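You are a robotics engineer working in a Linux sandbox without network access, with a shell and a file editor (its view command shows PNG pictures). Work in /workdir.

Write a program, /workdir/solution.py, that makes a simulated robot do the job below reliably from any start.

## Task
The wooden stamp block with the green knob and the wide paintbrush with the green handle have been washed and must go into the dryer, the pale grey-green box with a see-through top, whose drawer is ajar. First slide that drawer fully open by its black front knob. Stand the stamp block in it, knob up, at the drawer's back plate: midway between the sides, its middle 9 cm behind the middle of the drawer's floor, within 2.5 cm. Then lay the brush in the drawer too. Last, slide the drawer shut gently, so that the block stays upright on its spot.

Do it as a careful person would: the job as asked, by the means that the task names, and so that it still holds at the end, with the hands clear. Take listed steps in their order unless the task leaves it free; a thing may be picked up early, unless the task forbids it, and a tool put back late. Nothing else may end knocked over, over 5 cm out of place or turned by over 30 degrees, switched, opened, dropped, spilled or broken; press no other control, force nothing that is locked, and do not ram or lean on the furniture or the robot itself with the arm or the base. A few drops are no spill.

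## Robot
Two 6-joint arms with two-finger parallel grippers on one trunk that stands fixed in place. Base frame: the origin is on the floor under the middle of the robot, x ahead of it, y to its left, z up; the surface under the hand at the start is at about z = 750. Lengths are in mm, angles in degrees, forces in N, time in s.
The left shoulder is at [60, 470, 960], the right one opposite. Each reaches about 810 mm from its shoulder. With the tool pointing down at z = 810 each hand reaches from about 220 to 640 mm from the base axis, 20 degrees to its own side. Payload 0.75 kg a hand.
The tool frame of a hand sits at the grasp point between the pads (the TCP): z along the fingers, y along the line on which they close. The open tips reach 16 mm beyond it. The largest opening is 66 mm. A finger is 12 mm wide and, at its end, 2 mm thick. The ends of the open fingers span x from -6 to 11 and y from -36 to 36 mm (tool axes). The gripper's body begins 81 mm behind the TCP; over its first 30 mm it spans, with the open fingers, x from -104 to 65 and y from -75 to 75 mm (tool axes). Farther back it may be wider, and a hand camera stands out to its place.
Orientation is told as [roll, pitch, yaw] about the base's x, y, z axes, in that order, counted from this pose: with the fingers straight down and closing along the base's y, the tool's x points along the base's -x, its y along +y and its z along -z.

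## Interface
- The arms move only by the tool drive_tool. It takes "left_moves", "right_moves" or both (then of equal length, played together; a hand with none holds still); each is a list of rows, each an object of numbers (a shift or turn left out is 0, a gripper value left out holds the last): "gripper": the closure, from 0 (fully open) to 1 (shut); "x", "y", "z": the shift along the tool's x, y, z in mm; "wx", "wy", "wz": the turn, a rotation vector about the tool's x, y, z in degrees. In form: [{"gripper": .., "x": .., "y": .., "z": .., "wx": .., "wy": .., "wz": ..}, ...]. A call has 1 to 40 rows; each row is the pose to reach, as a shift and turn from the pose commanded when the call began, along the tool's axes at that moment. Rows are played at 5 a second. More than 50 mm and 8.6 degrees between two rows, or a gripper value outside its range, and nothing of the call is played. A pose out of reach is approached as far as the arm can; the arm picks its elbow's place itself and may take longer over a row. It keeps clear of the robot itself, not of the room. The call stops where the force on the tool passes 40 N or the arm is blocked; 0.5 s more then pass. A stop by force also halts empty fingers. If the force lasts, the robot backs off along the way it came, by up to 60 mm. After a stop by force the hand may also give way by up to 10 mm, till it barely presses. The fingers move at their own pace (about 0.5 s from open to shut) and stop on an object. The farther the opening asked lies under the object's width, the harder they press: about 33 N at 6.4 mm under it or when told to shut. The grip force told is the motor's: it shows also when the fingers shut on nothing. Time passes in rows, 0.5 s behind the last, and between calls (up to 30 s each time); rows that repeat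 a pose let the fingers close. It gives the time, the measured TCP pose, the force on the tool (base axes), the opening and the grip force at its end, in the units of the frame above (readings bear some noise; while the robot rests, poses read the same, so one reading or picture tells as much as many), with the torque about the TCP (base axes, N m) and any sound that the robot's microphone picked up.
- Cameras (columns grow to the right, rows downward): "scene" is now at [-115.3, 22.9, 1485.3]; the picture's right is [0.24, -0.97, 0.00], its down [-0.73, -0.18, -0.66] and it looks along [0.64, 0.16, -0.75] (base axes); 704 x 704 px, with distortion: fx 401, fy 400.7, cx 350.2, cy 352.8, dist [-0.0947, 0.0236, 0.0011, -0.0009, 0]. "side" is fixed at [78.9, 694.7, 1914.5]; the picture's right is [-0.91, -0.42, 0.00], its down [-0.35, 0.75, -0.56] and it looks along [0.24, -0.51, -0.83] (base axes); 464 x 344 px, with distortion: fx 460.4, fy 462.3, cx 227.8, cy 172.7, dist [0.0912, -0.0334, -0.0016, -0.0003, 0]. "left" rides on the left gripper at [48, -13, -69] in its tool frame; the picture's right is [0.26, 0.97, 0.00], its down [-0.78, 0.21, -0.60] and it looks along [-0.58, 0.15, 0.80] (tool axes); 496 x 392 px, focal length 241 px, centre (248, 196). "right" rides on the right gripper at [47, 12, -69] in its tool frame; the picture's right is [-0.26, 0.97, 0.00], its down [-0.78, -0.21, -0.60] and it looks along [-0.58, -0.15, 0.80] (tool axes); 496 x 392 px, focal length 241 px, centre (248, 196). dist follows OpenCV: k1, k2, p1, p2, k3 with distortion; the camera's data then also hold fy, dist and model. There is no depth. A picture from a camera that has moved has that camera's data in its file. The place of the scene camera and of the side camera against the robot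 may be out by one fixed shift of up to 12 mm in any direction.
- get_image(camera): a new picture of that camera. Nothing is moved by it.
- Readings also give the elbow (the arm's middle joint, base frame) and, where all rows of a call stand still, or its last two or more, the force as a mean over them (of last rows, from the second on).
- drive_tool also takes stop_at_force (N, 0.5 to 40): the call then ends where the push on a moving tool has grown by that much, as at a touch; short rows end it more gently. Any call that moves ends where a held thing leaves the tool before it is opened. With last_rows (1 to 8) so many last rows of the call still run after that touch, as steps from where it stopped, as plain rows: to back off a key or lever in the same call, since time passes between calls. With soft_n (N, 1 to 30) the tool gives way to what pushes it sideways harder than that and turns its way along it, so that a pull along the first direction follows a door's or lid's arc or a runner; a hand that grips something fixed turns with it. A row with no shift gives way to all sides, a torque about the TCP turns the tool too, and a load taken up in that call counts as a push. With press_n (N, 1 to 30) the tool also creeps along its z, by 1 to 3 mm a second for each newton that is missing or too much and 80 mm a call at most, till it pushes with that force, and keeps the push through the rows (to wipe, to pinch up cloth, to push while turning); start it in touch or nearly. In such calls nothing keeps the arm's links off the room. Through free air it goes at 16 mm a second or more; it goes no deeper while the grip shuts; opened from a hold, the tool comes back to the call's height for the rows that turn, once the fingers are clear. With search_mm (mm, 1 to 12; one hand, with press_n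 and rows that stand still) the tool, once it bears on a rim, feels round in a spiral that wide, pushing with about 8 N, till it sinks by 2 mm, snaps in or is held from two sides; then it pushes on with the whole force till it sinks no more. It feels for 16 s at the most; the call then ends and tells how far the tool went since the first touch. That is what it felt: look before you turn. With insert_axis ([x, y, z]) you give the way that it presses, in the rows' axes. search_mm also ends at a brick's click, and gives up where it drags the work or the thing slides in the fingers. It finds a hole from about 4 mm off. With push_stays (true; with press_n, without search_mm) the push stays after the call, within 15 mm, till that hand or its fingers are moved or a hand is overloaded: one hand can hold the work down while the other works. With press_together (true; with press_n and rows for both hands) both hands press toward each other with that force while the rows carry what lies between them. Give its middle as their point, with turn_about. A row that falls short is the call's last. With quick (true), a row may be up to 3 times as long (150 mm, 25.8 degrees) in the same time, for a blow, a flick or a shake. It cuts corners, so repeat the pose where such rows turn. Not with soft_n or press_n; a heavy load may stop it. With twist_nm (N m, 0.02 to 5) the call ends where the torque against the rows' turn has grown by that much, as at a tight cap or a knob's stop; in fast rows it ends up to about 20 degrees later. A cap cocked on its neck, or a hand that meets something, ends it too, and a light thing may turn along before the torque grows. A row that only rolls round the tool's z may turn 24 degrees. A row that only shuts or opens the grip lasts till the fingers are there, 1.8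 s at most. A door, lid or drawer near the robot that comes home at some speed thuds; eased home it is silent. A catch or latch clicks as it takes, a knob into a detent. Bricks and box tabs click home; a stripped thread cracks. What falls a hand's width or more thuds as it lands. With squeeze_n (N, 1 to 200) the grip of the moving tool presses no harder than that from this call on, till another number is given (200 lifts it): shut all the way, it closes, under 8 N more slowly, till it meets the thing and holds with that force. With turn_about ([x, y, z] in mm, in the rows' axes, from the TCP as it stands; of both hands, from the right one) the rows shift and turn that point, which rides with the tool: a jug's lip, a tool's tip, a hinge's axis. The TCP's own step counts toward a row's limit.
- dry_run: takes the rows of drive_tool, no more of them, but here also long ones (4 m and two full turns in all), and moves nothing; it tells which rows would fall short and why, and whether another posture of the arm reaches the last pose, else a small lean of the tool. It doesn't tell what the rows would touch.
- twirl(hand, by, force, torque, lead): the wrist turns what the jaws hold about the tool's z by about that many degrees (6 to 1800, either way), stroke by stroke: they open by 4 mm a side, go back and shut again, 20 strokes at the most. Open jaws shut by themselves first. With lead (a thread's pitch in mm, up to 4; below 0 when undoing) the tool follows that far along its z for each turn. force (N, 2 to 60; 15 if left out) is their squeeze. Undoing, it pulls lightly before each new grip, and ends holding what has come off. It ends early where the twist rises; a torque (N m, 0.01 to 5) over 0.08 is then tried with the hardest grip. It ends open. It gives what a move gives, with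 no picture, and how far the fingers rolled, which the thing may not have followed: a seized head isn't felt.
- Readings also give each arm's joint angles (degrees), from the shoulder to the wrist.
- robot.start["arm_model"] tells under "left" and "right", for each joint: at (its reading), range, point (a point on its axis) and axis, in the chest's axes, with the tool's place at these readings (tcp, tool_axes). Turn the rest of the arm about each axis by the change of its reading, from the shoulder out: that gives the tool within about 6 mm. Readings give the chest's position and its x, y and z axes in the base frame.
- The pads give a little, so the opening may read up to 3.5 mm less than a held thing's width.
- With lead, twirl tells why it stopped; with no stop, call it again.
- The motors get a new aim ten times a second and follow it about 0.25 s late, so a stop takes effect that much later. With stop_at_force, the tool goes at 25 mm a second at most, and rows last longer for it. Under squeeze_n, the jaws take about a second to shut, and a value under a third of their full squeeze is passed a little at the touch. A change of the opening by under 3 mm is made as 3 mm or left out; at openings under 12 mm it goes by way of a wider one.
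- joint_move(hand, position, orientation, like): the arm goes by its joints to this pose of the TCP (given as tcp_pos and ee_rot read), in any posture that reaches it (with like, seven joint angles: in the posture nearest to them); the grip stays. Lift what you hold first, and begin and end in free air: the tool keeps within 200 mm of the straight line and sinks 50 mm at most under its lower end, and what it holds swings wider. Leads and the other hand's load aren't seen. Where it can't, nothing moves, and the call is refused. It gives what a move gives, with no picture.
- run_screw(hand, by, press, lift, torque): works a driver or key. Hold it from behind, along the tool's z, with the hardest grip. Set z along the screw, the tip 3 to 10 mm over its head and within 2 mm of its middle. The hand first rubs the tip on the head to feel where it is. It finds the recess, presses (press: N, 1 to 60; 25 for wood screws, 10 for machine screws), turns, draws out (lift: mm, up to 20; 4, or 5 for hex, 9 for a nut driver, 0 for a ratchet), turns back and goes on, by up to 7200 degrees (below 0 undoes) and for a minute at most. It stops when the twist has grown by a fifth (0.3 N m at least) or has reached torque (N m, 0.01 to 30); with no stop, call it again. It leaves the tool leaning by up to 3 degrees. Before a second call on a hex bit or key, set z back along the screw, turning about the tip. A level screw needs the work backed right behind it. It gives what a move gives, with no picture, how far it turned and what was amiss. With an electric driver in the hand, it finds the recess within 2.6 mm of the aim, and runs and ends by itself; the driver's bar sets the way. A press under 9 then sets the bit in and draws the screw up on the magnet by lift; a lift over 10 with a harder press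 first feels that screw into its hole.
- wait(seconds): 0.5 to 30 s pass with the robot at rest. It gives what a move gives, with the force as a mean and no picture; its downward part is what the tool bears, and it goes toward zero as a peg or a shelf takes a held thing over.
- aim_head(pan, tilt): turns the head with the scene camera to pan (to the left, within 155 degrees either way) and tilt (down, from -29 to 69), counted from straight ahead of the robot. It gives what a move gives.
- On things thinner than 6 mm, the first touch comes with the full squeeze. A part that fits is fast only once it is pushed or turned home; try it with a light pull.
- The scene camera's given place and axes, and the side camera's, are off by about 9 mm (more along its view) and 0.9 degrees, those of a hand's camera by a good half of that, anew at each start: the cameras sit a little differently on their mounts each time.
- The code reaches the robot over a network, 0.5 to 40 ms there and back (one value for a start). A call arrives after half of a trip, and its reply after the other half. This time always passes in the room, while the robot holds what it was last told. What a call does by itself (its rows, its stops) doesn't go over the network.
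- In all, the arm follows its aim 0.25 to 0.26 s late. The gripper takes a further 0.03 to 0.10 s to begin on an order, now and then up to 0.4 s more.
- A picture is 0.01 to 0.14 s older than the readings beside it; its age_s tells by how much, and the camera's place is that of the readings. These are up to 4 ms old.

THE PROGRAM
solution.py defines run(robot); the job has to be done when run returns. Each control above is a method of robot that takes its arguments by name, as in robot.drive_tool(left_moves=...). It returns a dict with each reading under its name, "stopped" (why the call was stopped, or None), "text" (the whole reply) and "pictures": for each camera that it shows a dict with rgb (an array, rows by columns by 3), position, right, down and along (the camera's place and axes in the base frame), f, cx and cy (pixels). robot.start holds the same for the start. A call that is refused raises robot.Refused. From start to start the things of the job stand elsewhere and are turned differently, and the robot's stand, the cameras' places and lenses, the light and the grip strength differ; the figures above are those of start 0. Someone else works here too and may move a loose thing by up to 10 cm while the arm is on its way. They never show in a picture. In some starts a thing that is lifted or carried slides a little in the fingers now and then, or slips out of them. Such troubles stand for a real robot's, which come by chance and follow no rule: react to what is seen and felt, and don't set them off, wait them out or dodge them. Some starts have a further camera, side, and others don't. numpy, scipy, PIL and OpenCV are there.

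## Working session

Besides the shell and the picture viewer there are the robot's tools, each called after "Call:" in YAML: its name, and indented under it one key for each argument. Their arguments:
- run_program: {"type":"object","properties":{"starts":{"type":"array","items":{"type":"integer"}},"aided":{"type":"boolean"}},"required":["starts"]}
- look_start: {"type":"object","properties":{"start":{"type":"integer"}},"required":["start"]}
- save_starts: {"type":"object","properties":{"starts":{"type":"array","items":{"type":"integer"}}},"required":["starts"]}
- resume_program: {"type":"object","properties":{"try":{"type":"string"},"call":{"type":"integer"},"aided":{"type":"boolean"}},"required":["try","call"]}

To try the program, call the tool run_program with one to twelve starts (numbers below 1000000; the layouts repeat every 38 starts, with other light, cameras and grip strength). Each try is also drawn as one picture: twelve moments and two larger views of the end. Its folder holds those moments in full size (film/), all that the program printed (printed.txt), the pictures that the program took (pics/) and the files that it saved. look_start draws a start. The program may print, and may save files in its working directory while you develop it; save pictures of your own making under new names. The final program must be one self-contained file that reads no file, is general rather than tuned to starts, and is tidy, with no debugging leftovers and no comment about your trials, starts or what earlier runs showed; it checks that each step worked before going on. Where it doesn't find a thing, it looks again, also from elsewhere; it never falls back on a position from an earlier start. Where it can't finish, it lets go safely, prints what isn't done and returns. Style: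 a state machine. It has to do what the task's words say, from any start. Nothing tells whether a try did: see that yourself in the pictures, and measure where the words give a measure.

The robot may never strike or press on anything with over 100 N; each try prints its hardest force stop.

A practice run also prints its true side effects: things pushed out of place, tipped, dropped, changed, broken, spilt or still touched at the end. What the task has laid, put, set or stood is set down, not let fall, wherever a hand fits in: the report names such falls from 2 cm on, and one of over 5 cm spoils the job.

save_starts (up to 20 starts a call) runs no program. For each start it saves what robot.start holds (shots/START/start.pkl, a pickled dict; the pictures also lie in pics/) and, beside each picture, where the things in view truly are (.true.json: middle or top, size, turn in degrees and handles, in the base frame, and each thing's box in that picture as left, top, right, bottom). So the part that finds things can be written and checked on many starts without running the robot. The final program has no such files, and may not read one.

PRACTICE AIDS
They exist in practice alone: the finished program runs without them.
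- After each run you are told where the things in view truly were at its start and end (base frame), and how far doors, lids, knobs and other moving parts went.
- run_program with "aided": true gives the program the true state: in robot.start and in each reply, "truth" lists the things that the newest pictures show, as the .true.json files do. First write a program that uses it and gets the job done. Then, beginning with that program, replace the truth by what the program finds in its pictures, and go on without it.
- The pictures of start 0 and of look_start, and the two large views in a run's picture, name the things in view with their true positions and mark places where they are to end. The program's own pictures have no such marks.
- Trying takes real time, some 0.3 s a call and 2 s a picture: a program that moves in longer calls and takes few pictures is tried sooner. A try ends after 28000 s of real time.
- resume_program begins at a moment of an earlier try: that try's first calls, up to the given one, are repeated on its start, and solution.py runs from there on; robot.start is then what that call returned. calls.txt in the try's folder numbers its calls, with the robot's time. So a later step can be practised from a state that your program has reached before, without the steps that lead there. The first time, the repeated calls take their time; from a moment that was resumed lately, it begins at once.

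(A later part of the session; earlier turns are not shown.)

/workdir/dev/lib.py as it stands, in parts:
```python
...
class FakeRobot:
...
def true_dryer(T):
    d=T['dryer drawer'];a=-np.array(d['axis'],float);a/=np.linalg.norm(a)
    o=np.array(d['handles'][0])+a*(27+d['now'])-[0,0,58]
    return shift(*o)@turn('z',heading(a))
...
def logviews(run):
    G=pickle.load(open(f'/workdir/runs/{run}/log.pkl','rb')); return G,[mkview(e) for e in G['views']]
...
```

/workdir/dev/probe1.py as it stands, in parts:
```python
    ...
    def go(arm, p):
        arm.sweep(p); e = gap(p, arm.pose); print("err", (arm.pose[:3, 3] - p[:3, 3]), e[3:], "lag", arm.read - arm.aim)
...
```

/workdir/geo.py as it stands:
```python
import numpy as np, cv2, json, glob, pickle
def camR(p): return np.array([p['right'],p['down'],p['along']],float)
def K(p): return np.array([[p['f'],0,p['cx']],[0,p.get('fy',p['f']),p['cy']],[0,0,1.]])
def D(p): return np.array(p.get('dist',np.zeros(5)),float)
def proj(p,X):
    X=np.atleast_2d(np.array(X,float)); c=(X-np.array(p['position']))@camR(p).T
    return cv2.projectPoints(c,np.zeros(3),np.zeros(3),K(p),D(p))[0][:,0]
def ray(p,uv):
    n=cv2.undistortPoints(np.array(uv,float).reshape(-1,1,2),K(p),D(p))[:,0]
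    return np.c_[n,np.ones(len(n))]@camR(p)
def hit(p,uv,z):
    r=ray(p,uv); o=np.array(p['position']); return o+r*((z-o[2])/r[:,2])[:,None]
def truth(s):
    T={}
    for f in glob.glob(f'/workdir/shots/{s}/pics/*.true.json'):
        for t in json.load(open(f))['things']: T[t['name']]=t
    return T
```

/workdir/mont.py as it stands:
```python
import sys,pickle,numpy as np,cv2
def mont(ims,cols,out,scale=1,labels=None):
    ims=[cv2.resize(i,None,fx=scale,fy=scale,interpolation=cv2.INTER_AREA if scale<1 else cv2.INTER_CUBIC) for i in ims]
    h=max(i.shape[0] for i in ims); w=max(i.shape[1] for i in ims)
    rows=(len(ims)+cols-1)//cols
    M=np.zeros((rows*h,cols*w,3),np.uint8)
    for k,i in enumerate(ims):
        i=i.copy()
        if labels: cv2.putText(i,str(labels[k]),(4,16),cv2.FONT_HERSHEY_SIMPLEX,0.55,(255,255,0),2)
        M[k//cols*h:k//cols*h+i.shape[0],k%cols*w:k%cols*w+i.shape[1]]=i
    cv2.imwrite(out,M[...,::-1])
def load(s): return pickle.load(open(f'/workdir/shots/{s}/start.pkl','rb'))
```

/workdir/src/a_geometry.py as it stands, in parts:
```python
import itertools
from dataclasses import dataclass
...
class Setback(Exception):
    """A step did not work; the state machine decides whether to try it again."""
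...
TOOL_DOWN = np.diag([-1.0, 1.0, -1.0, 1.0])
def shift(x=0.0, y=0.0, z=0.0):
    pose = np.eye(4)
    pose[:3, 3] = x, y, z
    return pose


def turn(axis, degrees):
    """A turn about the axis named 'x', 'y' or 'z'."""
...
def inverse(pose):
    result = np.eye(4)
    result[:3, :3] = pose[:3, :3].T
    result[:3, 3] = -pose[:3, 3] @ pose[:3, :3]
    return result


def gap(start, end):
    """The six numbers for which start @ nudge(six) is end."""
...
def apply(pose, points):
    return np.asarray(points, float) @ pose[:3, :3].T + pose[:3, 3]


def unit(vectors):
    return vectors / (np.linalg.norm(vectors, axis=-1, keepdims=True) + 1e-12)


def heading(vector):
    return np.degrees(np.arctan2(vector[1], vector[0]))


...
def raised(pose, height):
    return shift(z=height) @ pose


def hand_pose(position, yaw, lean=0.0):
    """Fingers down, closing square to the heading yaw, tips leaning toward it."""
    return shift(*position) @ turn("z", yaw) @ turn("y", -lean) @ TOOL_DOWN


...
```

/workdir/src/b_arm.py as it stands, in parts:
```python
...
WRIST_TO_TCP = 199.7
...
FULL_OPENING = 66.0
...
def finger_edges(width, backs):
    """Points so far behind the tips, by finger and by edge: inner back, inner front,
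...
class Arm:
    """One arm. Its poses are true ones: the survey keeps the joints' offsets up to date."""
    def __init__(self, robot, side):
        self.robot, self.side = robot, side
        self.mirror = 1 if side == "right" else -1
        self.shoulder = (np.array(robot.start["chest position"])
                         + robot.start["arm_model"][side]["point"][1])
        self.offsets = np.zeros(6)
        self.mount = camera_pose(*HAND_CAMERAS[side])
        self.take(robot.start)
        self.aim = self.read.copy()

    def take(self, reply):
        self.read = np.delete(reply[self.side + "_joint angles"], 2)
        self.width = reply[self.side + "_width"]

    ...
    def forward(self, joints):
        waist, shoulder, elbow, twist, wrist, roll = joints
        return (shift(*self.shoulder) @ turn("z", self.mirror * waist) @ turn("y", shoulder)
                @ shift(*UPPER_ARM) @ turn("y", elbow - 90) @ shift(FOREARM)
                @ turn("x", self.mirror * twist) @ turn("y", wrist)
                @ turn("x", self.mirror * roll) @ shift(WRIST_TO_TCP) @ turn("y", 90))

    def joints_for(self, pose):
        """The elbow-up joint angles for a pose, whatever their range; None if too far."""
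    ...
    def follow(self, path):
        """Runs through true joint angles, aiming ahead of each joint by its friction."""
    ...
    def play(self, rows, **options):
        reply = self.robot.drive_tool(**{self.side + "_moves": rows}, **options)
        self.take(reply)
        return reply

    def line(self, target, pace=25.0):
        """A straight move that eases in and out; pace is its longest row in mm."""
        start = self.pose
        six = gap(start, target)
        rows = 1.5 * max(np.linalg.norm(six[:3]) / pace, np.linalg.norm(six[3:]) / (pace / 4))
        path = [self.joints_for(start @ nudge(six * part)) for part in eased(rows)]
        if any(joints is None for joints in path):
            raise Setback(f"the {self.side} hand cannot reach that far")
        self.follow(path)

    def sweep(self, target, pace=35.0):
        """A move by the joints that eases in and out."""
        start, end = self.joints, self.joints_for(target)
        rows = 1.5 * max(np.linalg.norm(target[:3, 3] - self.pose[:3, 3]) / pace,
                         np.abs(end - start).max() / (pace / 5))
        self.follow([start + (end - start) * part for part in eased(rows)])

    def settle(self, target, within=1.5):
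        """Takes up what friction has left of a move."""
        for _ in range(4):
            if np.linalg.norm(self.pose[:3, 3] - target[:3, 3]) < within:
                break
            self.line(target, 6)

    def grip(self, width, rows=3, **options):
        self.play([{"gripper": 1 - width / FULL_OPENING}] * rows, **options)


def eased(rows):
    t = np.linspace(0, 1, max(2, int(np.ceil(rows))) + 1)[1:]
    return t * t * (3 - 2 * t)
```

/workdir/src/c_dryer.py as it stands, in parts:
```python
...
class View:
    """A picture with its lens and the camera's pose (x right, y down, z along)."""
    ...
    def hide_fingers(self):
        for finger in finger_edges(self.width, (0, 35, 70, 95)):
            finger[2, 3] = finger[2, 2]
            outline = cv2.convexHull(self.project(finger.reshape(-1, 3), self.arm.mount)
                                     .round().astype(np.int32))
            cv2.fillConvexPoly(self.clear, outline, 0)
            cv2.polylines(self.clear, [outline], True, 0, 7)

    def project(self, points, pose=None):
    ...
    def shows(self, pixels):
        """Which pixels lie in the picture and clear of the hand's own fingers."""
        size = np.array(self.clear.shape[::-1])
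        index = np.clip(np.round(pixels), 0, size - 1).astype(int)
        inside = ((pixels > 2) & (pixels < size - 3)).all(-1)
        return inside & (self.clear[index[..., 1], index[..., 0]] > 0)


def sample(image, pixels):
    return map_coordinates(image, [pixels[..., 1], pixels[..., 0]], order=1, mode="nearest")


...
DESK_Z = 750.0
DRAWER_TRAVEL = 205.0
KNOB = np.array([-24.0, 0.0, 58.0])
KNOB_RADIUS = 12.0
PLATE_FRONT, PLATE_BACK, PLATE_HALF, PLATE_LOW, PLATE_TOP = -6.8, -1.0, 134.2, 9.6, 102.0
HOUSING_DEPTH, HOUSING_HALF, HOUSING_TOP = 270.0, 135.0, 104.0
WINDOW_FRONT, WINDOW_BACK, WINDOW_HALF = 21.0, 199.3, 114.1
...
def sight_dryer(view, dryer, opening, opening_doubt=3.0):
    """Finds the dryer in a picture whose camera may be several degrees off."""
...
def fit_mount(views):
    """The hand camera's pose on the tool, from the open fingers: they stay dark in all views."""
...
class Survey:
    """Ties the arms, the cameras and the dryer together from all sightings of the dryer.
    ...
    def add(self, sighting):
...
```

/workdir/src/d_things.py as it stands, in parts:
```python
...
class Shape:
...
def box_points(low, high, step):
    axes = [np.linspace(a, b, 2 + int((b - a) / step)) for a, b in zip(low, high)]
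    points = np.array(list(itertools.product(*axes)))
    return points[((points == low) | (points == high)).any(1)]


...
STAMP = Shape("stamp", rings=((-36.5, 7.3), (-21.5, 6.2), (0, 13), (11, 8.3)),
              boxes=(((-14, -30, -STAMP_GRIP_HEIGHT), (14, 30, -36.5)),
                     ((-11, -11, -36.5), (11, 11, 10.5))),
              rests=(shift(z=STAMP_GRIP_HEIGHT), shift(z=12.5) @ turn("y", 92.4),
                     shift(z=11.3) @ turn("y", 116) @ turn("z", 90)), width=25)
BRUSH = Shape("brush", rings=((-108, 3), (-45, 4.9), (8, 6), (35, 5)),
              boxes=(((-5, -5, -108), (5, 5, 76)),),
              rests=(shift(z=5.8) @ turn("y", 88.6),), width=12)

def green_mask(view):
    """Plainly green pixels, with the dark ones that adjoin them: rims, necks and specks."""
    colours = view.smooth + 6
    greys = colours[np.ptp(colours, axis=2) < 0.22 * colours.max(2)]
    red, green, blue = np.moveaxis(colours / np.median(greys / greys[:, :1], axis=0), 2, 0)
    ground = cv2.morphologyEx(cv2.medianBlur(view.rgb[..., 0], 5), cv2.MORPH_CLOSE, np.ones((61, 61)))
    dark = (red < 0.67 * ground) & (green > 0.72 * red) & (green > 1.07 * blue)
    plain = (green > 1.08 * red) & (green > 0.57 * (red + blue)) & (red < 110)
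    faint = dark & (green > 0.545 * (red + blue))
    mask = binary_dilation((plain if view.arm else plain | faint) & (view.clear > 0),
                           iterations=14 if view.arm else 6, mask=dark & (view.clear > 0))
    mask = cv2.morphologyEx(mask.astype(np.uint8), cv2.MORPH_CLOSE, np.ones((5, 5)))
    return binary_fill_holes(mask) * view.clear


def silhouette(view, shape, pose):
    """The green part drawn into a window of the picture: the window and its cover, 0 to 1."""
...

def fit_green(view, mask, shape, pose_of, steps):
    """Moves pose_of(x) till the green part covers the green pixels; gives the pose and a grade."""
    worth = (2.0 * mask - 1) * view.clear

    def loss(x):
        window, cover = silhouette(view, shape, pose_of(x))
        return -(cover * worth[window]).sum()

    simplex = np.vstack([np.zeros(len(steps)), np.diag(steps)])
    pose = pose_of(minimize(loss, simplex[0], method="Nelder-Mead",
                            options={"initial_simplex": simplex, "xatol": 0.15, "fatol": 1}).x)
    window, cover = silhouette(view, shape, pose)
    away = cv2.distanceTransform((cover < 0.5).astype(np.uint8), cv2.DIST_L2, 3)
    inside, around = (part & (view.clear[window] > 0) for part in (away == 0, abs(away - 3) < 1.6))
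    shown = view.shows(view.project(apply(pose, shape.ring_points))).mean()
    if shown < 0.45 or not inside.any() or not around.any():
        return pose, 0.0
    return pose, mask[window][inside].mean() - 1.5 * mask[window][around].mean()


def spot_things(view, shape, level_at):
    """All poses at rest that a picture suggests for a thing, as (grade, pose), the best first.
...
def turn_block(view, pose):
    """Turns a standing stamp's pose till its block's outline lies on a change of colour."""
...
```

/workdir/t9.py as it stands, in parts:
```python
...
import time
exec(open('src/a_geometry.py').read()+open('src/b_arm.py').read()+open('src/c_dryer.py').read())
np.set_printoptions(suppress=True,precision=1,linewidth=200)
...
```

View /workdir/v/a.png

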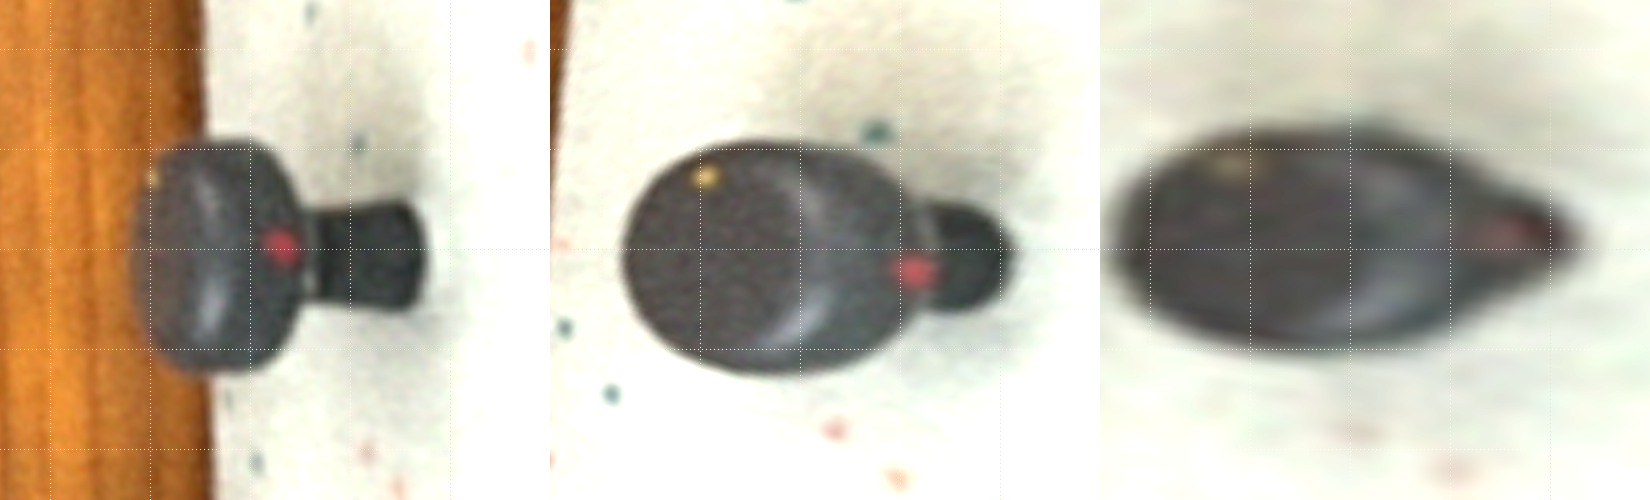

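```bash
cd /workdir && python3 - <<'EOF'
p='src/b_arm.py'
s=open(p).read()
s=s.replace('''        self.take(robot.start)
        self.aim = self.read.copy()
''','''        self.take(robot.start)
        self.aim, self.aim_known = self.read, False
''')
s=s.replace('''        self.take(reply)
        return reply

''','''        self.take(reply)
        short = any("out of reach" in key for key in reply)
        if reply["stopped"] or short:
            self.aim, self.aim_known = self.read, False
            raise Setback(f"the {self.side} arm stopped: {reply['stopped'] or 'out of reach'}")

    def renew_aim(self):
        """Rows count from the commanded pose, which only an absolute move makes known."""
        pose = self.forward(self.read) @ TOOL_DOWN
        angles = np.degrees([np.arctan2(pose[2, 1], pose[2, 2]), -np.arcsin(pose[2, 0]),
                             np.arctan2(pose[1, 0], pose[0, 0])])
        reply = self.robot.joint_move(hand=self.side, position=pose[:3, 3].tolist(),
                                      orientation=angles.tolist(),
                                      like=np.insert(self.read, 2, 0).tolist())
        self.aim, self.aim_known = self.read, True
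        self.take(reply)

''')
i=s.index("    def sweep("); j=s.index("    def settle(")
s=s[:i]+'''    def arc(self, end, hop, parts):
        """Joint angles along a move to end in which the shoulder lifts the hand by hop degrees."""
        lift = np.outer(np.sqrt(np.abs(np.sin(np.pi * parts))), (0, -hop, 0, 0, 0, 0))
        return self.joints + np.outer(parts, end - self.joints) + lift

    def sweep(self, target, hop=0.0, pace=35.0):
        """A move by the joints that eases in and out."""
        end = self.joints_for(target)
        rows = 1.5 * max(np.linalg.norm(target[:3, 3] - self.pose[:3, 3]) / pace,
                         np.abs(end - self.joints).max() / (pace / 5)) + 20 * hop / pace
        self.follow(self.arc(end, hop, eased(rows)))

'''+s[j:]
s=s.replace("for _ in range(4):\n            if np.linalg.norm(self.pose","for _ in range(3):\n            if np.linalg.norm(self.pose")
open(p,'w').write(s)

p='src/c_dryer.py'
s=open(p).read()
s=s.replace("KNOB = np.array([-24.0, 0.0, 58.0])","KNOB = np.array([-23.5, 0.0, 58.0])")
open(p,'w').write(s)

p='src/d_things.py'
s=open(p).read()
s=s.replace("fit_green","fit_shape").replace('"""Moves pose_of(x) till the green part covers the green pixels; gives the pose and a grade."""','"""Moves pose_of(x) till the rings cover the mask; gives that pose and a grade up to 1."""')
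s=s.replace('''

def green_mask''','''
DRAWER_KNOB = Shape("drawer's knob", rings=((-17, 5.5), (-7, 4.7), (-5.5, 8.5), (-2.5, 12),
                                            (2, 12), (5.5, 9.5)),
                    boxes=(((-12, -12, -17), (12, 12, 6)),), rests=(), width=24)


def green_mask''',1)
s+='''

def spot_knob(view, dryer):
    """Where the drawer's knob is, in the dryer's frame; None if the picture does not show it."""
    brightness = view.smooth.max(2)
    ground = cv2.morphologyEx(brightness, cv2.MORPH_CLOSE, np.ones((71, 71)))
    mask = (brightness < 0.55 * ground) & (view.smooth[..., 2] > 0.7 * view.smooth[..., 0])
    mask = binary_fill_holes(mask & (view.clear > 0))
    openings = np.arange(-5, DRAWER_TRAVEL + 8, 4)

    def pose_of(opening, aside=0.0):
        return dryer @ shift(*KNOB) @ shift(-opening, aside) @ turn("y", -90)

    def covered(opening):
        window, cover = silhouette(view, DRAWER_KNOB, pose_of(opening))
        return (cover * (2.0 * mask[window] - 1) * view.clear[window]).sum()

    start = max(openings, key=covered)
    pose, grade = fit_shape(view, mask, DRAWER_KNOB, lambda x: pose_of(start + x[0], x[1]), (3, 3))
    return apply(inverse(dryer), pose[:3, 3]) if grade > 0.6 else None
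'''
open(p,'w').write(s)
EOF
cat > src/e_room.py <<'EOF'
# ---------------------------------------------------------------- planning

DECK_FRONT, DECK_LOW, DECK_TOP = 180.0, 790.0, 834.0
TRAY_FLOOR, TRAY_RIM, TRAY_HALF, TRAY_MIDDLE, TRAY_BACK = 15.0, 27.0, 122.0, 107.0, 213.0
CLUTTER_HEIGHT = 50.0     # only fingers at work come nearer to the desk
STAND_OFF = 75.0
HOVER = 70.0
PAD_MIDDLE = 3.4
JAW_MARGIN = 20.0
HAND_BODY = np.vstack([box_points(low, high, 26) for low, high in (
    ((-104, -75, -111), (65, 75, -81)),     # gripper
    ((35, -35, -90), (65, 35, -55)),        # camera
    ((-50, -50, -235), (50, 50, -111)))])   # wrist


@functools.cache
def hand_points(width):
    return np.vstack([finger_edges(width, np.arange(0, 98, 6)).reshape(-1, 3), HAND_BODY])


def clearance(points, boxes):
    """How far the nearest point lies outside the boxes, each (frame, low, high)."""
    least = np.inf
    for frame, low, high in boxes:
        local = apply(inverse(frame), points)
        outside = np.maximum(low - local, local - high)
        least = min(least, (np.linalg.norm(np.maximum(outside, 0), axis=1)
                            + np.minimum(outside.max(1), 0)).min())
    return least


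def fixed_boxes(dryer, opening):
    """The robot's deck, the dryer with its drawer, and all that lies behind its window."""
    front, back = PLATE_FRONT - opening, PLATE_BACK - opening
    return [(np.eye(4), (-500, -900, DECK_LOW), (DECK_FRONT, 900, DECK_TOP)),
            (dryer, (0, -HOUSING_HALF, 0), (HOUSING_DEPTH, HOUSING_HALF, HOUSING_TOP)),
            (dryer, (WINDOW_BACK, -2000, 0), (2000, 2000, 2000)),
            (dryer, (front, -PLATE_HALF, 0), (back, PLATE_HALF, PLATE_TOP)),
            (dryer, (back, TRAY_HALF, 0), (1, PLATE_HALF, TRAY_RIM)),
            (dryer, (back, -PLATE_HALF, 0), (1, -TRAY_HALF, TRAY_RIM))]


def strain(arm, pose):
    """A cost that grows as the arm nears full stretch or a joint's end; inf out of reach."""
    span = np.linalg.norm(apply(pose, (0, 0, -WRIST_TO_TCP)) - arm.shoulder)
    spare = arm.spare(pose) if span < 585 else 0
    if spare < 2:
        return np.inf
    return max(0, span - 530) ** 2 / 300 + max(0, 14 - spare) ** 2 / 20


def hand_cost(arm, pose, width, boxes):
    """The strain, and a cost for coming near to anything; inf for a touch."""
    cost = strain(arm, pose)
    if cost == np.inf:
        return cost
    room = min(clearance(apply(pose, hand_points(width)), boxes),
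               apply(pose, HAND_BODY)[:, 2].min() - DESK_Z - CLUTTER_HEIGHT + 10)
    return cost + max(0, 18 - room) ** 2 / 15 if room > 3 else np.inf


def cheapest(options, count=1):
    """Of tuples that begin with a cost, the cheapest possible ones."""
    return sorted((option for option in options if option[0] < np.inf), key=lambda o: o[0])[:count]


def aimed(arm, target, distance, yaw, lean, spin=0.0):
    """The hand's pose whose camera sees the target from that far, just past the fingertips."""
    pose = hand_pose((0, 0, 0), yaw, lean) @ turn("z", spin)
    seen = apply(pose @ arm.mount, unit(np.array([0, -0.36, 1])) * distance)
    return shift(*(target - seen)) @ pose


def grasps(shape, pose, level):
    """Ways to hold a thing at rest on that level, as (cost, hand's pose in the thing's frame)."""
    standing = pose[2, 2] > 0.9
    yaws = (heading(pose[:3, 0]) + np.arange(0, 360, 15) if standing
            else heading(pose[:3, 2]) + np.array([0, 180]))
    leans = range(-10, 51, 10) if standing else range(-60, 61, 10) if shape is STAMP else range(-30, 41, 10)
    tips = finger_edges(shape.width + JAW_MARGIN, [0]).reshape(-1, 3)
    for yaw, lean, tilt in itertools.product(yaws, leans, (0, -15, 15, -30, 30) if standing else [0]):
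        hand = (shift(*pose[:3, 3]) @ turn("z", yaw) @ turn("x", tilt) @ hand_pose((0, 0, 0), 0, lean)
                @ shift(-PAD_MIDDLE, 0, 4))
        too_low = max(0, level + 0.5 - apply(hand, tips)[:, 2].min())
        yield (lean / 30) ** 2 + (tilt / 12) ** 2, inverse(pose) @ hand @ shift(z=too_low / hand[2, 2])


def way_out(shape, pose, boxes):
    """The least level shift after which a thing can be lifted straight up."""
    column = np.vstack([apply(raised(pose, z), shape.points) for z in np.linspace(15, HOVER, 5)])
    for distance in (0, 15, 30, 45, 60):
        steps = [turn("z", way)[:3, 0] * distance for way in range(0, 360 if distance else 1, 15)]
        step = max(steps, key=lambda step: clearance(column + step, boxes))
        if clearance(column + step, boxes) > 10:
            return step
    return np.zeros(3)


def site_cost(arm, shape, pose, grasp, step, boxes):
    """The cost of taking a thing from a place, or putting it there, with the ways in and out."""
    hand, width = pose @ grasp, shape.width + JAW_MARGIN
    cost = hand_cost(arm, hand, width, boxes)
    if cost < np.inf:
        cost += (strain(arm, hand @ shift(z=-STAND_OFF))
                 + hand_cost(arm, shift(*step) @ raised(hand, HOVER), shape.width, boxes)) / 3
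    return cost


@dataclass
class Move:
    """A thing's way from where it lies to a goal."""
    arm: Arm
    shape: Shape
    grasp: np.ndarray
    goal: np.ndarray
EOF
cat > src/f_work.py <<'EOF'
# ---------------------------------------------------------------- the workplace

STAMP_BEHIND_MIDDLE, STAMP_AIM, STAMP_SLACK = 90.0, 85.0, 16.0
FREE_DESK = ((-430, -420), (-140, 115))   # corners, in the dryer's frame, of where to put things by


class Bench:
    """What is known of the workplace, and the robot's ways of looking and moving in it."""

    def __init__(self, robot):
        self.robot = robot
        self.arms = {side: Arm(robot, side) for side in ("left", "right")}
        self.survey = Survey(self.arms)
        self.main = None          # the arm that works at the drawer
        self.opening = None
        self.poses = {}           # by shape, where last seen or put
        self.held = None          # the Move under way
        self.templates = {}       # by calibrated arm, a view with open fingers

    @property
    def dryer(self):
        return self.survey.dryer()

    def local(self, points):
        return apply(inverse(self.dryer), points)

    def boxes(self, without=None, opening=None):
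        if not self.survey.sightings:
            return []
        boxes = fixed_boxes(self.dryer, self.opening if opening is None else opening)
        return boxes + [(pose, *box) for shape, pose in self.poses.items() if shape is not without
                        for box in shape.boxes]

    def level_at(self, point):
        """The height of the tray or the desk under a point; None outside the work area."""
        along, across, _ = self.local(point)
        if abs(across) < PLATE_HALF and -self.opening < along < TRAY_BACK - self.opening + 15:
            return self.dryer[2, 3] + TRAY_FLOOR
        return self.dryer[2, 3] if along < 20 and across < 200 and np.hypot(*point[:2]) < 800 else None

    # ---- moving

    def travel(self, arm, target, pace=35.0):
        """Moves through free air, in as low an arc as keeps clear."""
        if not arm.aim_known:
            arm.renew_aim()
        points, boxes = hand_points(round(arm.width)), self.boxes()
        if self.held and self.held.arm is arm:
            points = np.vstack([points, apply(inverse(self.held.grasp), self.held.shape.points)])
        boxes.append((np.eye(4), (-2000, -2000, 0), (2000, 2000, DESK_Z + CLUTTER_HEIGHT - 20)))
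        end = arm.joints_for(target)
        if end is None:
            raise Setback(f"the {arm.side} hand cannot reach that far")

        def room(hop):
            along = [clearance(apply(arm.forward(joints), points), boxes)
                     for joints in arm.arc(end, hop, eased(30))]
            return min(along) - min(22, along[0] - 3, along[-1] - 3)

        hop = next((hop for hop in (0, 3, 6, 10, 15, 22, 30) if room(hop) >= 0), None)
        if hop is None:
            raise Setback(f"there is no clear way for the {arm.side} hand")
        arm.sweep(target, hop, pace)

    def park(self, arm):
        rest = hand_pose(arm.shoulder + (190, -arm.mirror * 50, 110), 0)
        if np.linalg.norm(arm.pose[:3, 3] - rest[:3, 3]) > 40:
            self.travel(arm, rest)

    def take_turn(self, arm):
        """Gets the other arm out of the way, and this one ready."""
        for other in self.arms.values():
            if other is not arm:
                self.park(other)
        if arm not in self.templates:
            self.calibrate(arm)

    def back_off(self, arm, distance=STAND_OFF):
        arm.line(arm.pose @ shift(z=-distance), 16)
        arm.grip(FULL_OPENING)

    # ---- looking

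    def look(self, arm=None):
        camera = arm.side if arm else "scene"
        view = View(self.robot.get_image(camera=camera)["pictures"][camera], arm)
        view.pose = self.survey.camera(view)
        if arm in self.templates:
            view.hide_fingers()
        return view

    def head_views(self):
        """Pictures from the head: as it stands, then turned elsewhere."""
        yield self.look()
        for pan, tilt in ((5, 52), (30, 45), (-20, 50)):
            self.robot.aim_head(pan=pan, tilt=tilt)
            yield self.look()

    def calibrate(self, arm):
        """Looks at the dryer from postures as unlike as may be, to learn the arm's errors."""
        knob, facing = apply(self.dryer, KNOB - (self.opening, 0, 0)), heading(self.dryer[:3, 0])
        poses = []
        for distance in (280, 340, 400, 470, 550):
            options = [aimed(arm, knob, distance, facing + yaw, lean, spin) for yaw, lean, spin in
                       itertools.product((0, -20, 20, -40, 40, 60), (25, 10, 40, 50), (0, -20, 20))]
            poses += [pose for pose in options if strain(arm, pose) < 4 and pose[2, 3] > DESK_Z + 150
                      and clearance(apply(pose, hand_points(FULL_OPENING)), self.boxes()) > 50]
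            if len(poses) > 24 and distance > 300:
                break
        if not poses:
            raise Setback(f"the {arm.side} hand cannot get a view of the dryer")
        unlike = np.linalg.norm([arm.joints_for(pose) - arm.joints for pose in poses], axis=1)
        index, unlike, views, seen = unlike.argmin(), np.inf, [], 0
        while seen < 4 or len(views) < 5:
            if len(views) > 10:
                raise Setback(f"the {arm.side} camera does not make out the dryer")
            self.travel(arm, poses[index])
            views.append(self.look(arm))
            unlike = np.minimum(unlike, np.linalg.norm(
                [arm.joints_for(pose) - arm.joints for pose in poses], axis=1))
            index = unlike.argmax()
            if len(views) == 5:
                arm.mount = fit_mount(views)
            for view in views if len(views) == 5 else views[5:][-1:]:
                view.hide_fingers()
                view.pose = self.survey.camera(view)
                sighting = sight_dryer(view, self.dryer, self.opening, 3 if seen else 8)
                if sighting:
                    self.survey.add(sighting)
                    self.opening += (sighting.opening - self.opening) / (seen + 1)
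                    seen += 1
        self.templates[arm] = views[0]

    def viewpoints(self, arm, points, count):
        """Poses of the hand whose camera shows the points well, from different sides."""
        template, middle, options = self.templates[arm], points.mean(0), []
        blockers, boxes = fixed_boxes(self.dryer, self.opening), self.boxes()
        for distance, yaw, lean in itertools.product((190, 250, 320), range(0, 360, 20),
                                                     (-15, 0, 15, 30, 45)):
            pose = aimed(arm, middle, distance, yaw, lean)
            cost = strain(arm, pose)
            if cost < np.inf:
                camera = pose @ arm.mount
                sight = np.linspace(middle + 25 * unit(camera[:3, 3] - middle), camera[:3, 3], 40)
                cost += (distance / 60 + (lean / 20) ** 2 + max(0, 12 - clearance(sight, blockers))
                         + np.linalg.norm(arm.joints_for(pose) - arm.joints) / 60
                         + 12 * (1 - template.shows(template.project(points, camera)).mean()))
                options.append((cost, pose))
        chosen = []
        for _, pose in cheapest(options, len(options)):
            body = apply(pose, hand_points(FULL_OPENING))
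            if (all(np.linalg.norm(gap(pose, other)[3:]) > 35 for other in chosen)
                    and body[:, 2].min() > DESK_Z + CLUTTER_HEIGHT + 25 and clearance(body, boxes) > 25):
                chosen.append(pose)
            if len(chosen) == count:
                break
        return chosen

    def spot(self, view, shape):
        """Notes the thing's pose if a hand's picture shows it clearly."""
        found = spot_things(view, shape, self.level_at)
        if not found or found[0][0] < 0.72:
            return False
        pose = found[0][1]
        self.poses[shape] = turn_block(view, pose) if pose[2, 2] > 0.9 else pose
        return True

    def guesses(self, shape):
        """Places worth a close look: where the thing was, what the head sees, then all over."""
        if shape in self.poses:
            yield apply(self.poses[shape], shape.points)
            self.park(self.main)
        for view in itertools.islice(self.head_views(), 2):
            for grade, pose in spot_things(view, shape, self.level_at)[:1]:
                if grade > 0.2:
                    yield apply(pose, shape.points)
        for along, across in itertools.product((-330, -110), (30, -170, -370)):
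            yield apply(self.dryer @ shift(along, across), box_points((-90, -90, 0), (90, 90, 1), 45))

    def find(self, shape):
        """Gets a close view of a thing, and gives its pose."""
        self.take_turn(self.main)
        for points in self.guesses(shape):
            for pose in self.viewpoints(self.main, points, 2):
                self.travel(self.main, pose)
                if self.spot(self.look(self.main), shape):
                    return self.poses[shape]
        self.poses.pop(shape, None)
        raise Setback(f"the {shape.name} is not to be found")

    # ---- where things belong

    def tray(self):
        """The middle of the floor of the fully open drawer."""
        return self.dryer @ shift(TRAY_MIDDLE - DRAWER_TRAVEL, 0, TRAY_FLOOR)

    def goals(self, shape):
        """The thing's poses in the open drawer, as (cost, pose)."""
        if shape is STAMP:
            return [(abs(skew) / 5, self.tray() @ shift(STAMP_AIM - abs(skew) / 2)
                     @ turn("z", yaw + skew) @ STAMP.rests[0])
                    for yaw in (0, 180) for skew in (0, -12, 12)]
        stamp = self.tray() @ shift(STAMP_AIM) @ STAMP.rests[0]
        boxes = fixed_boxes(self.dryer, DRAWER_TRAVEL) + [(stamp, *box) for box in STAMP.boxes]
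        goals = []
        for along, across, yaw in itertools.product((-40, -15, 0), (0, -45, 45), range(0, 360, 15)):
            pose = self.tray() @ shift(along, across) @ turn("z", yaw) @ shift(16) @ BRUSH.rests[0]
            room = clearance(apply(pose, BRUSH.points), boxes)
            if room > 14:
                goals.append((max(0, 28 - room) ** 2 / 50, pose))
        return goals

    def in_place(self, shape):
        pose = inverse(self.tray()) @ self.poses[shape]
        if shape is STAMP:
            return pose[2, 2] > 0.9 and np.hypot(pose[0, 3] - STAMP_BEHIND_MIDDLE, pose[1, 3]) < STAMP_SLACK
        return (np.abs(apply(pose, shape.points)[:, :2]) < (TRAY_BACK - TRAY_MIDDLE + 3, TRAY_HALF + 3)).all()

    def in_drawers_way(self, shape, pose, margin):
        """Whether a thing on the desk lies where the drawer or the hand on its knob will go."""
        if self.opening > DRAWER_TRAVEL - 10 or self.local(pose[:3, 3])[0] > -self.opening:
            return False
        front = PLATE_FRONT - DRAWER_TRAVEL
        way = [(self.dryer, (front, -PLATE_HALF, -20), (0, PLATE_HALF, 200))]
        if shape is STAMP:
            way.append((self.dryer, (front - 35, -35, -20), (0, 35, 200)))
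        return clearance(apply(pose, shape.points), way) < margin

    def free_spots(self, shape):
        """Poses on bare desk, as (cost, pose), that are out of the way of everything."""
        self.park(self.main)
        view, boxes, spots = self.look(), self.boxes(shape), []
        red, green, blue = np.moveaxis(view.smooth + 6, 2, 0)
        odd = ((blue > 0.55 * red) | (green > 0.8 * red)) & (view.smooth.max(2) > 75)
        odd = cv2.morphologyEx(odd.astype(np.uint8), cv2.MORPH_OPEN, np.ones((7, 7)))
        low, high = np.array(FREE_DESK)
        for along, across, yaw in itertools.product(range(low[0], high[0], 30), range(low[1], high[1], 30),
                                                    range(0, 360 if shape is BRUSH else 180, 30)):
            pose = self.dryer @ shift(along, across) @ turn("z", yaw) @ shape.rests[0]
            points = apply(pose, shape.points)
            flat = self.local(points)[:, :2]
            if ((flat < low) | (flat > high)).any() or self.in_drawers_way(shape, pose, 25):
                continue
            room = min(clearance(points, boxes), points[:, 0].min() - DECK_FRONT)
            near = np.vstack([points * (1, 1, 0) + (x, y, DESK_Z) for x in (-20, 20) for y in (-20, 20)])
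            if room > 25 and self.level_at(pose[:3, 3]) == self.dryer[2, 3] and not sample(odd, view.project(near)).any():
                edge = min((flat - low).min(), (high - flat).min())
                spots.append((max(0, 60 - room) / 20 + max(0, 30 - edge) / 20, pose))
        return spots

    # ---- choosing how to move a thing

    def pick_options(self, arm, shape, pose, boxes, count):
        step = way_out(shape, pose, boxes)
        return cheapest(((cost + site_cost(arm, shape, pose, grasp, step, boxes), grasp)
                         for cost, grasp in grasps(shape, pose, self.level_at(pose[:3, 3]))), count)

    def best_goal(self, arm, shape, picks, goals, boxes):
        """The cheapest (cost, Move) from the ways to pick a thing up and the goals."""
        rough = cheapest(((pick_cost + goal_cost + strain(arm, goal @ grasp), pick_cost + goal_cost, grasp, goal)
                          for pick_cost, grasp in picks for goal_cost, goal in goals), 2000)
        best, steps = (np.inf, None), {}
        for least, cost, grasp, goal in rough:
            if least >= best[0]:
                break
            if id(goal) not in steps:
                steps[id(goal)] = way_out(shape, goal, boxes)
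            cost += site_cost(arm, shape, goal, grasp, steps[id(goal)], boxes)
            if cost < best[0]:
                best = cost, Move(arm, shape, grasp, goal)
        return best

    def plan_direct(self, shape):
        boxes = self.boxes(shape)
        picks = self.pick_options(self.main, shape, self.poses[shape], boxes, 300)
        return self.best_goal(self.main, shape, picks, self.goals(shape), boxes)

    def plan_aside(self, shape):
        """The cheapest (cost, Move) to a free spot, counting the way on from there."""
        later, goals = self.boxes(shape, DRAWER_TRAVEL), self.goals(shape)
        onward = cheapest(((cost + self.best_goal(self.main, shape, [(0, grasp)], goals, later)[0], grasp)
                           for cost, grasp in grasps(shape, shape.rests[0], 0)), 10)
        spots = cheapest(((cost + min(more + strain(self.main, spot @ grasp) for more, grasp in onward), spot)
                          for cost, spot in self.free_spots(shape)), 400) if onward else []
        boxes, plans = self.boxes(shape), []
        for arm in self.arms.values():
            picks = self.pick_options(arm, shape, self.poses[shape], boxes, 16)
            cost, move = self.best_goal(arm, shape, picks, spots, boxes)
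            plans.append((cost + 2 * (arm is not self.main), move))
        return min(plans, key=lambda plan: plan[0])

    def plan(self, shape):
        """Straight into the drawer if that is easy enough, else by way of a free spot."""
        direct = self.plan_direct(shape)
        cost, move = direct
        if cost > 9:
            aside = self.plan_aside(shape)
            cost, move = aside if aside[0] + 5 < cost else direct
        if not move:
            raise Setback(f"no hand can take the {shape.name} where it lies")
        return move

    def knob_hold(self, opening):
        """The hand's pose on the knob, in the knob's frame, that serves from here to that opening."""
        options = []
        for lean, roll in itertools.product(range(15, 60, 5), range(-50, 51, 10)):
            hold = turn("x", roll) @ hand_pose((0, 0, 0), 0, lean) @ shift(-PAD_MIDDLE, 0, -2)
            cost = ((lean - 28) / 15) ** 2 + (roll / 25) ** 2
            for place in np.linspace(self.opening, opening, 3):
                pose = self.dryer @ shift(*KNOB) @ shift(-place) @ hold
                things = [box for box in self.boxes(opening=place) if self.local(box[0][:3, 3])[2] < 15
                          or self.level_at(box[0][:3, 3]) == self.dryer[2, 3]]
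                cost += (hand_cost(self.main, pose, DRAWER_KNOB.width + JAW_MARGIN, things)
                         + strain(self.main, pose @ shift(z=-STAND_OFF)) / 3)
            options.append((cost, hold))
        if not cheapest(options):
            raise Setback("the hand cannot work the drawer's knob")
        return cheapest(options)[0][1]
EOF
sed -i 's/^import itertools/import enum\nimport functools\nimport itertools/' src/a_geometry.py
cd dev; cat > plan.py <<'EOF'
from lib import *
import time
def bench(s):
    st=load(s);T=truth(s);D=true_dryer(T); R=FakeRobot(st); b=Bench(R)
    b.survey.origin=D; b.survey.sightings=[1]; b.main=b.arms['left']; b.opening=50.
    c=T['rubber stamp']; b.poses[STAMP]=shift(*c['centre'][:2],750)@turn('z',c['yaw']+90)@STAMP.rests[0]
    c=T['wide brush']; b.poses[BRUSH]=shift(*c['centre'][:2],750)@turn('z',c['yaw'])@shift(16)@BRUSH.rests[0]
    b.park=lambda a:None; v=View(st['pictures']['scene']); b.look=lambda a=None:v
    return b
def desc(b,m):
    h=inverse(b.dryer)@m.goal@m.grasp; g=inverse(b.dryer)@m.goal
    return f"{m.arm.side[0]}->{g[:2,3].round()} tilt {np.degrees(np.arccos(-h[2,2])):.0f}/{np.degrees(np.arcsin(h[2,1])):.0f} hd {heading(-h[:3,0]):.0f}"
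def kd(h): return f"lean {np.degrees(np.arcsin(h[0,2])):.0f} roll {np.degrees(np.arcsin(h[2,1])):.0f}"
if __name__=='__main__':
  for s in map(int,sys.argv[1:]) if len(sys.argv)>1 else range(38):
    b=bench(s); t=time.time(); o=f'{s:2}'
    try:
        for sh in (BRUSH,STAMP):
            if b.in_drawers_way(sh,b.poses[sh],8):
                c,m=b.plan_aside(sh); o+=f' ASIDE {sh.name} {c:.1f} {desc(b,m)};'; b.poses[sh]=m.goal
        o+=' open '+kd(b.knob_hold(205)); b.opening=205.
        for sh in (STAMP,BRUSH):
            for k in range(3):
                c=b.plan_direct(sh)[0]; m=b.plan(sh); o+=f' | {sh.name} {c:.1f} {desc(b,m)}'; b.poses[sh]=m.goal
                if b.in_place(sh): break
        o+=' | shut '+kd(b.knob_hold(0))
    except Setback as e: o+=' !!! '+str(e)
    print(o,'%.0fs'%(time.time()-t),flush=True)
EOF
python3 plan.py 0 2 4 12 27 36 32 24
```

```text
 0 open lean 20 roll 0 | stamp 14.8 l->[-19.   0.] tilt 20/0 hd -3 | brush 0.1 l->[-113.  -16.] tilt 10/-0 hd 90 | shut lean 20 roll -10 27s
 2 open lean 20 roll -20 | stamp 30.8 l->[-370. -120.] tilt 0/0 hd 90 | stamp 29.3 l->[-19.   0.] tilt 33/-15 hd 5 | brush inf r->[-370. -210.] tilt 0/0 hd -90 | brush 5.4 l->[-113.   16.] tilt 20/0 hd 90 | shut lean 35 roll -10 20s
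 4 ASIDE brush 5.2 l->[-250.  -60.] tilt 10/0 hd -90; open lean 20 roll -20 | stamp 30.6 l->[-370. -120.] tilt 0/0 hd 90 | stamp 29.2 l->[-19.   0.] tilt 33/-15 hd 5 !!! no hand can take the brush where it lies 20s
12 open lean 20 roll 10 !!! no hand can take the stamp where it lies 56s
27 open lean 20 roll -30 | stamp 50.8 r->[-310.   60.] tilt 30/0 hd 0 | stamp 39.5 l->[-19.   0.] tilt 41/-30 hd 4 | brush inf r->[-400.   30.] tilt 0/0 hd 90 | brush 33.7 r->[-400.   30.] tilt 0/-0 hd 90 | brush 33.7 r->[-400.   30.] tilt 0/-0 hd 90 | shut lean 30 roll -30 16s
36 open lean 20 roll 0 | stamp 12.1 l->[-19.   0.] tilt 25/-15 hd 8 | brush inf r->[-370.  -90.] tilt 20/0 hd -120 | brush 0.7 l->[-113.   16.] tilt 20/-0 hd 90 | shut lean 20 roll -10 41s
32 ASIDE brush 7.2 l->[-250.  -60.] tilt 20/0 hd 90; open lean 20 roll -20 | stamp 30.7 l->[-370. -120.] tilt 0/0 hd 90 | stamp 29.3 l->[-19.   0.] tilt 33/-15 hd 5 !!! no hand can take the brush where it lies 23s
24 open lean 20 roll -10 | stamp 17.2 l->[-19.   0.] tilt 25/-15 hd 8 | brush inf r->[-340. -180.] tilt 0/-0 hd -90 | brush 0.2 l->[-113.   16.] tilt 10/0 hd 90 | shut lean 20 roll -10 19s
```

```bash
cd /workdir && python3 - <<'EOF'
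p='src/e_room.py'
s=open(p).read()
s=s.replace('''            (dryer, (0, -HOUSING_HALF, 0), (HOUSING_DEPTH, HOUSING_HALF, HOUSING_TOP)),
''','''            (dryer, (0, -HOUSING_HALF, CEILING), (HOUSING_DEPTH, HOUSING_HALF, HOUSING_TOP)),
            (dryer, (TRAY_BACK - DRAWER_TRAVEL, -HOUSING_HALF, 0), (HOUSING_DEPTH, HOUSING_HALF, CEILING)),
''')
s=s.replace("CLUTTER_HEIGHT = 50.0","CEILING = 94.0\nCLUTTER_HEIGHT = 50.0")
s=s.replace("max(0, 18 - room) ** 2 / 15","max(0, 13 - room) ** 2 / 15")
open(p,'w').write(s)
EOF
cd dev; (python3 plan.py 0 2 4 12 > /tmp/a.txt &  python3 plan.py 27 36 32 24 > /tmp/b.txt; wait); cat /tmp/a.txt /tmp/b.txt
```

```text
 0 open lean 20 roll 0 | stamp 3.4 l->[-13.   0.] tilt 30/0 hd -0 | brush 0.1 l->[-113.  -16.] tilt 10/-0 hd 90 | shut lean 20 roll -10 3s
 2 open lean 25 roll -10 | stamp 13.5 l->[-19.   0.] tilt 40/0 hd -12 | brush inf r->[-370. -210.] tilt 0/-0 hd 90 | brush 5.2 l->[-113.   16.] tilt 20/0 hd 90 | shut lean 40 roll -10 15s
 4 ASIDE brush 3.5 l->[-250.  -60.] tilt 10/-0 hd 90; open lean 25 roll -10 | stamp 13.4 l->[-19.   0.] tilt 40/0 hd -12 !!! no hand can take the brush where it lies 15s
12 open lean 20 roll 10 !!! no hand can take the stamp where it lies 76s
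27 open lean 20 roll -30 | stamp 35.6 r->[-310.   30.] tilt 30/0 hd 0 | stamp 27.2 l->[-310.   30.] tilt 30/0 hd -90 | stamp 27.2 l->[-310.   30.] tilt 30/0 hd -90 | brush inf r->[-400.   30.] tilt 0/0 hd 90 | brush 33.5 r->[-400.   30.] tilt 0/-0 hd 90 | brush 33.5 r->[-400.   30.] tilt 0/-0 hd 90 !!! the hand cannot work the drawer's knob 28s
36 open lean 20 roll 0 | stamp 3.7 l->[-19.   0.] tilt 30/0 hd -3 | brush inf r->[-370.  -90.] tilt 20/0 hd -120 | brush 0.5 l->[-113.   16.] tilt 20/-0 hd 90 | shut lean 20 roll -10 5s
32 ASIDE brush 5.0 l->[-250.  -90.] tilt 20/0 hd 90; open lean 25 roll -10 | stamp 13.5 l->[-19.   0.] tilt 40/0 hd -12 !!! no hand can take the brush where it lies 16s
24 open lean 20 roll -10 | stamp 5.7 l->[-19.   0.] tilt 33/-15 hd 5 | brush inf r->[-340. -180.] tilt 0/-0 hd -90 | brush 0.2 l->[-113.   16.] tilt 10/0 hd 90 | shut lean 25 roll -10 5s
```

```bash
cd /workdir/dev; cat > s9.py <<'EOF'
from lib import *
G,V=logviews('005_start0')
ims=[]
for i in (8,11,12,0):
    v=V[i]; k=2 if i else 1.41; im=np.clip(cv2.resize(v.rgb,None,fx=k,fy=k,interpolation=cv2.INTER_CUBIC)*1.8,0,255).astype(np.uint8)
    for x,z,c in((180,834,(0,255,0)),(180,790,(0,255,255)),(170,834,(255,0,255))):
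        P=np.c_[np.full(120,x),np.linspace(-600,600,120),np.full(120,z)]
        P=P[apply(inverse(v.pose),P)[:,2]>20]
        for q in v.project(P): cv2.circle(im,tuple(np.round((q+.5)*k-.5).astype(int).tolist()),1,c,-1)
    ims.append(im[:784,:600] if i else im[400:1000,:992])
cv2.imwrite('/workdir/v/a.png',np.hstack(ims[:3])[...,::-1]); cv2.imwrite('/workdir/v/b.png',ims[3][...,::-1])
EOF
python3 s9.py
```

```text
(no output)
```

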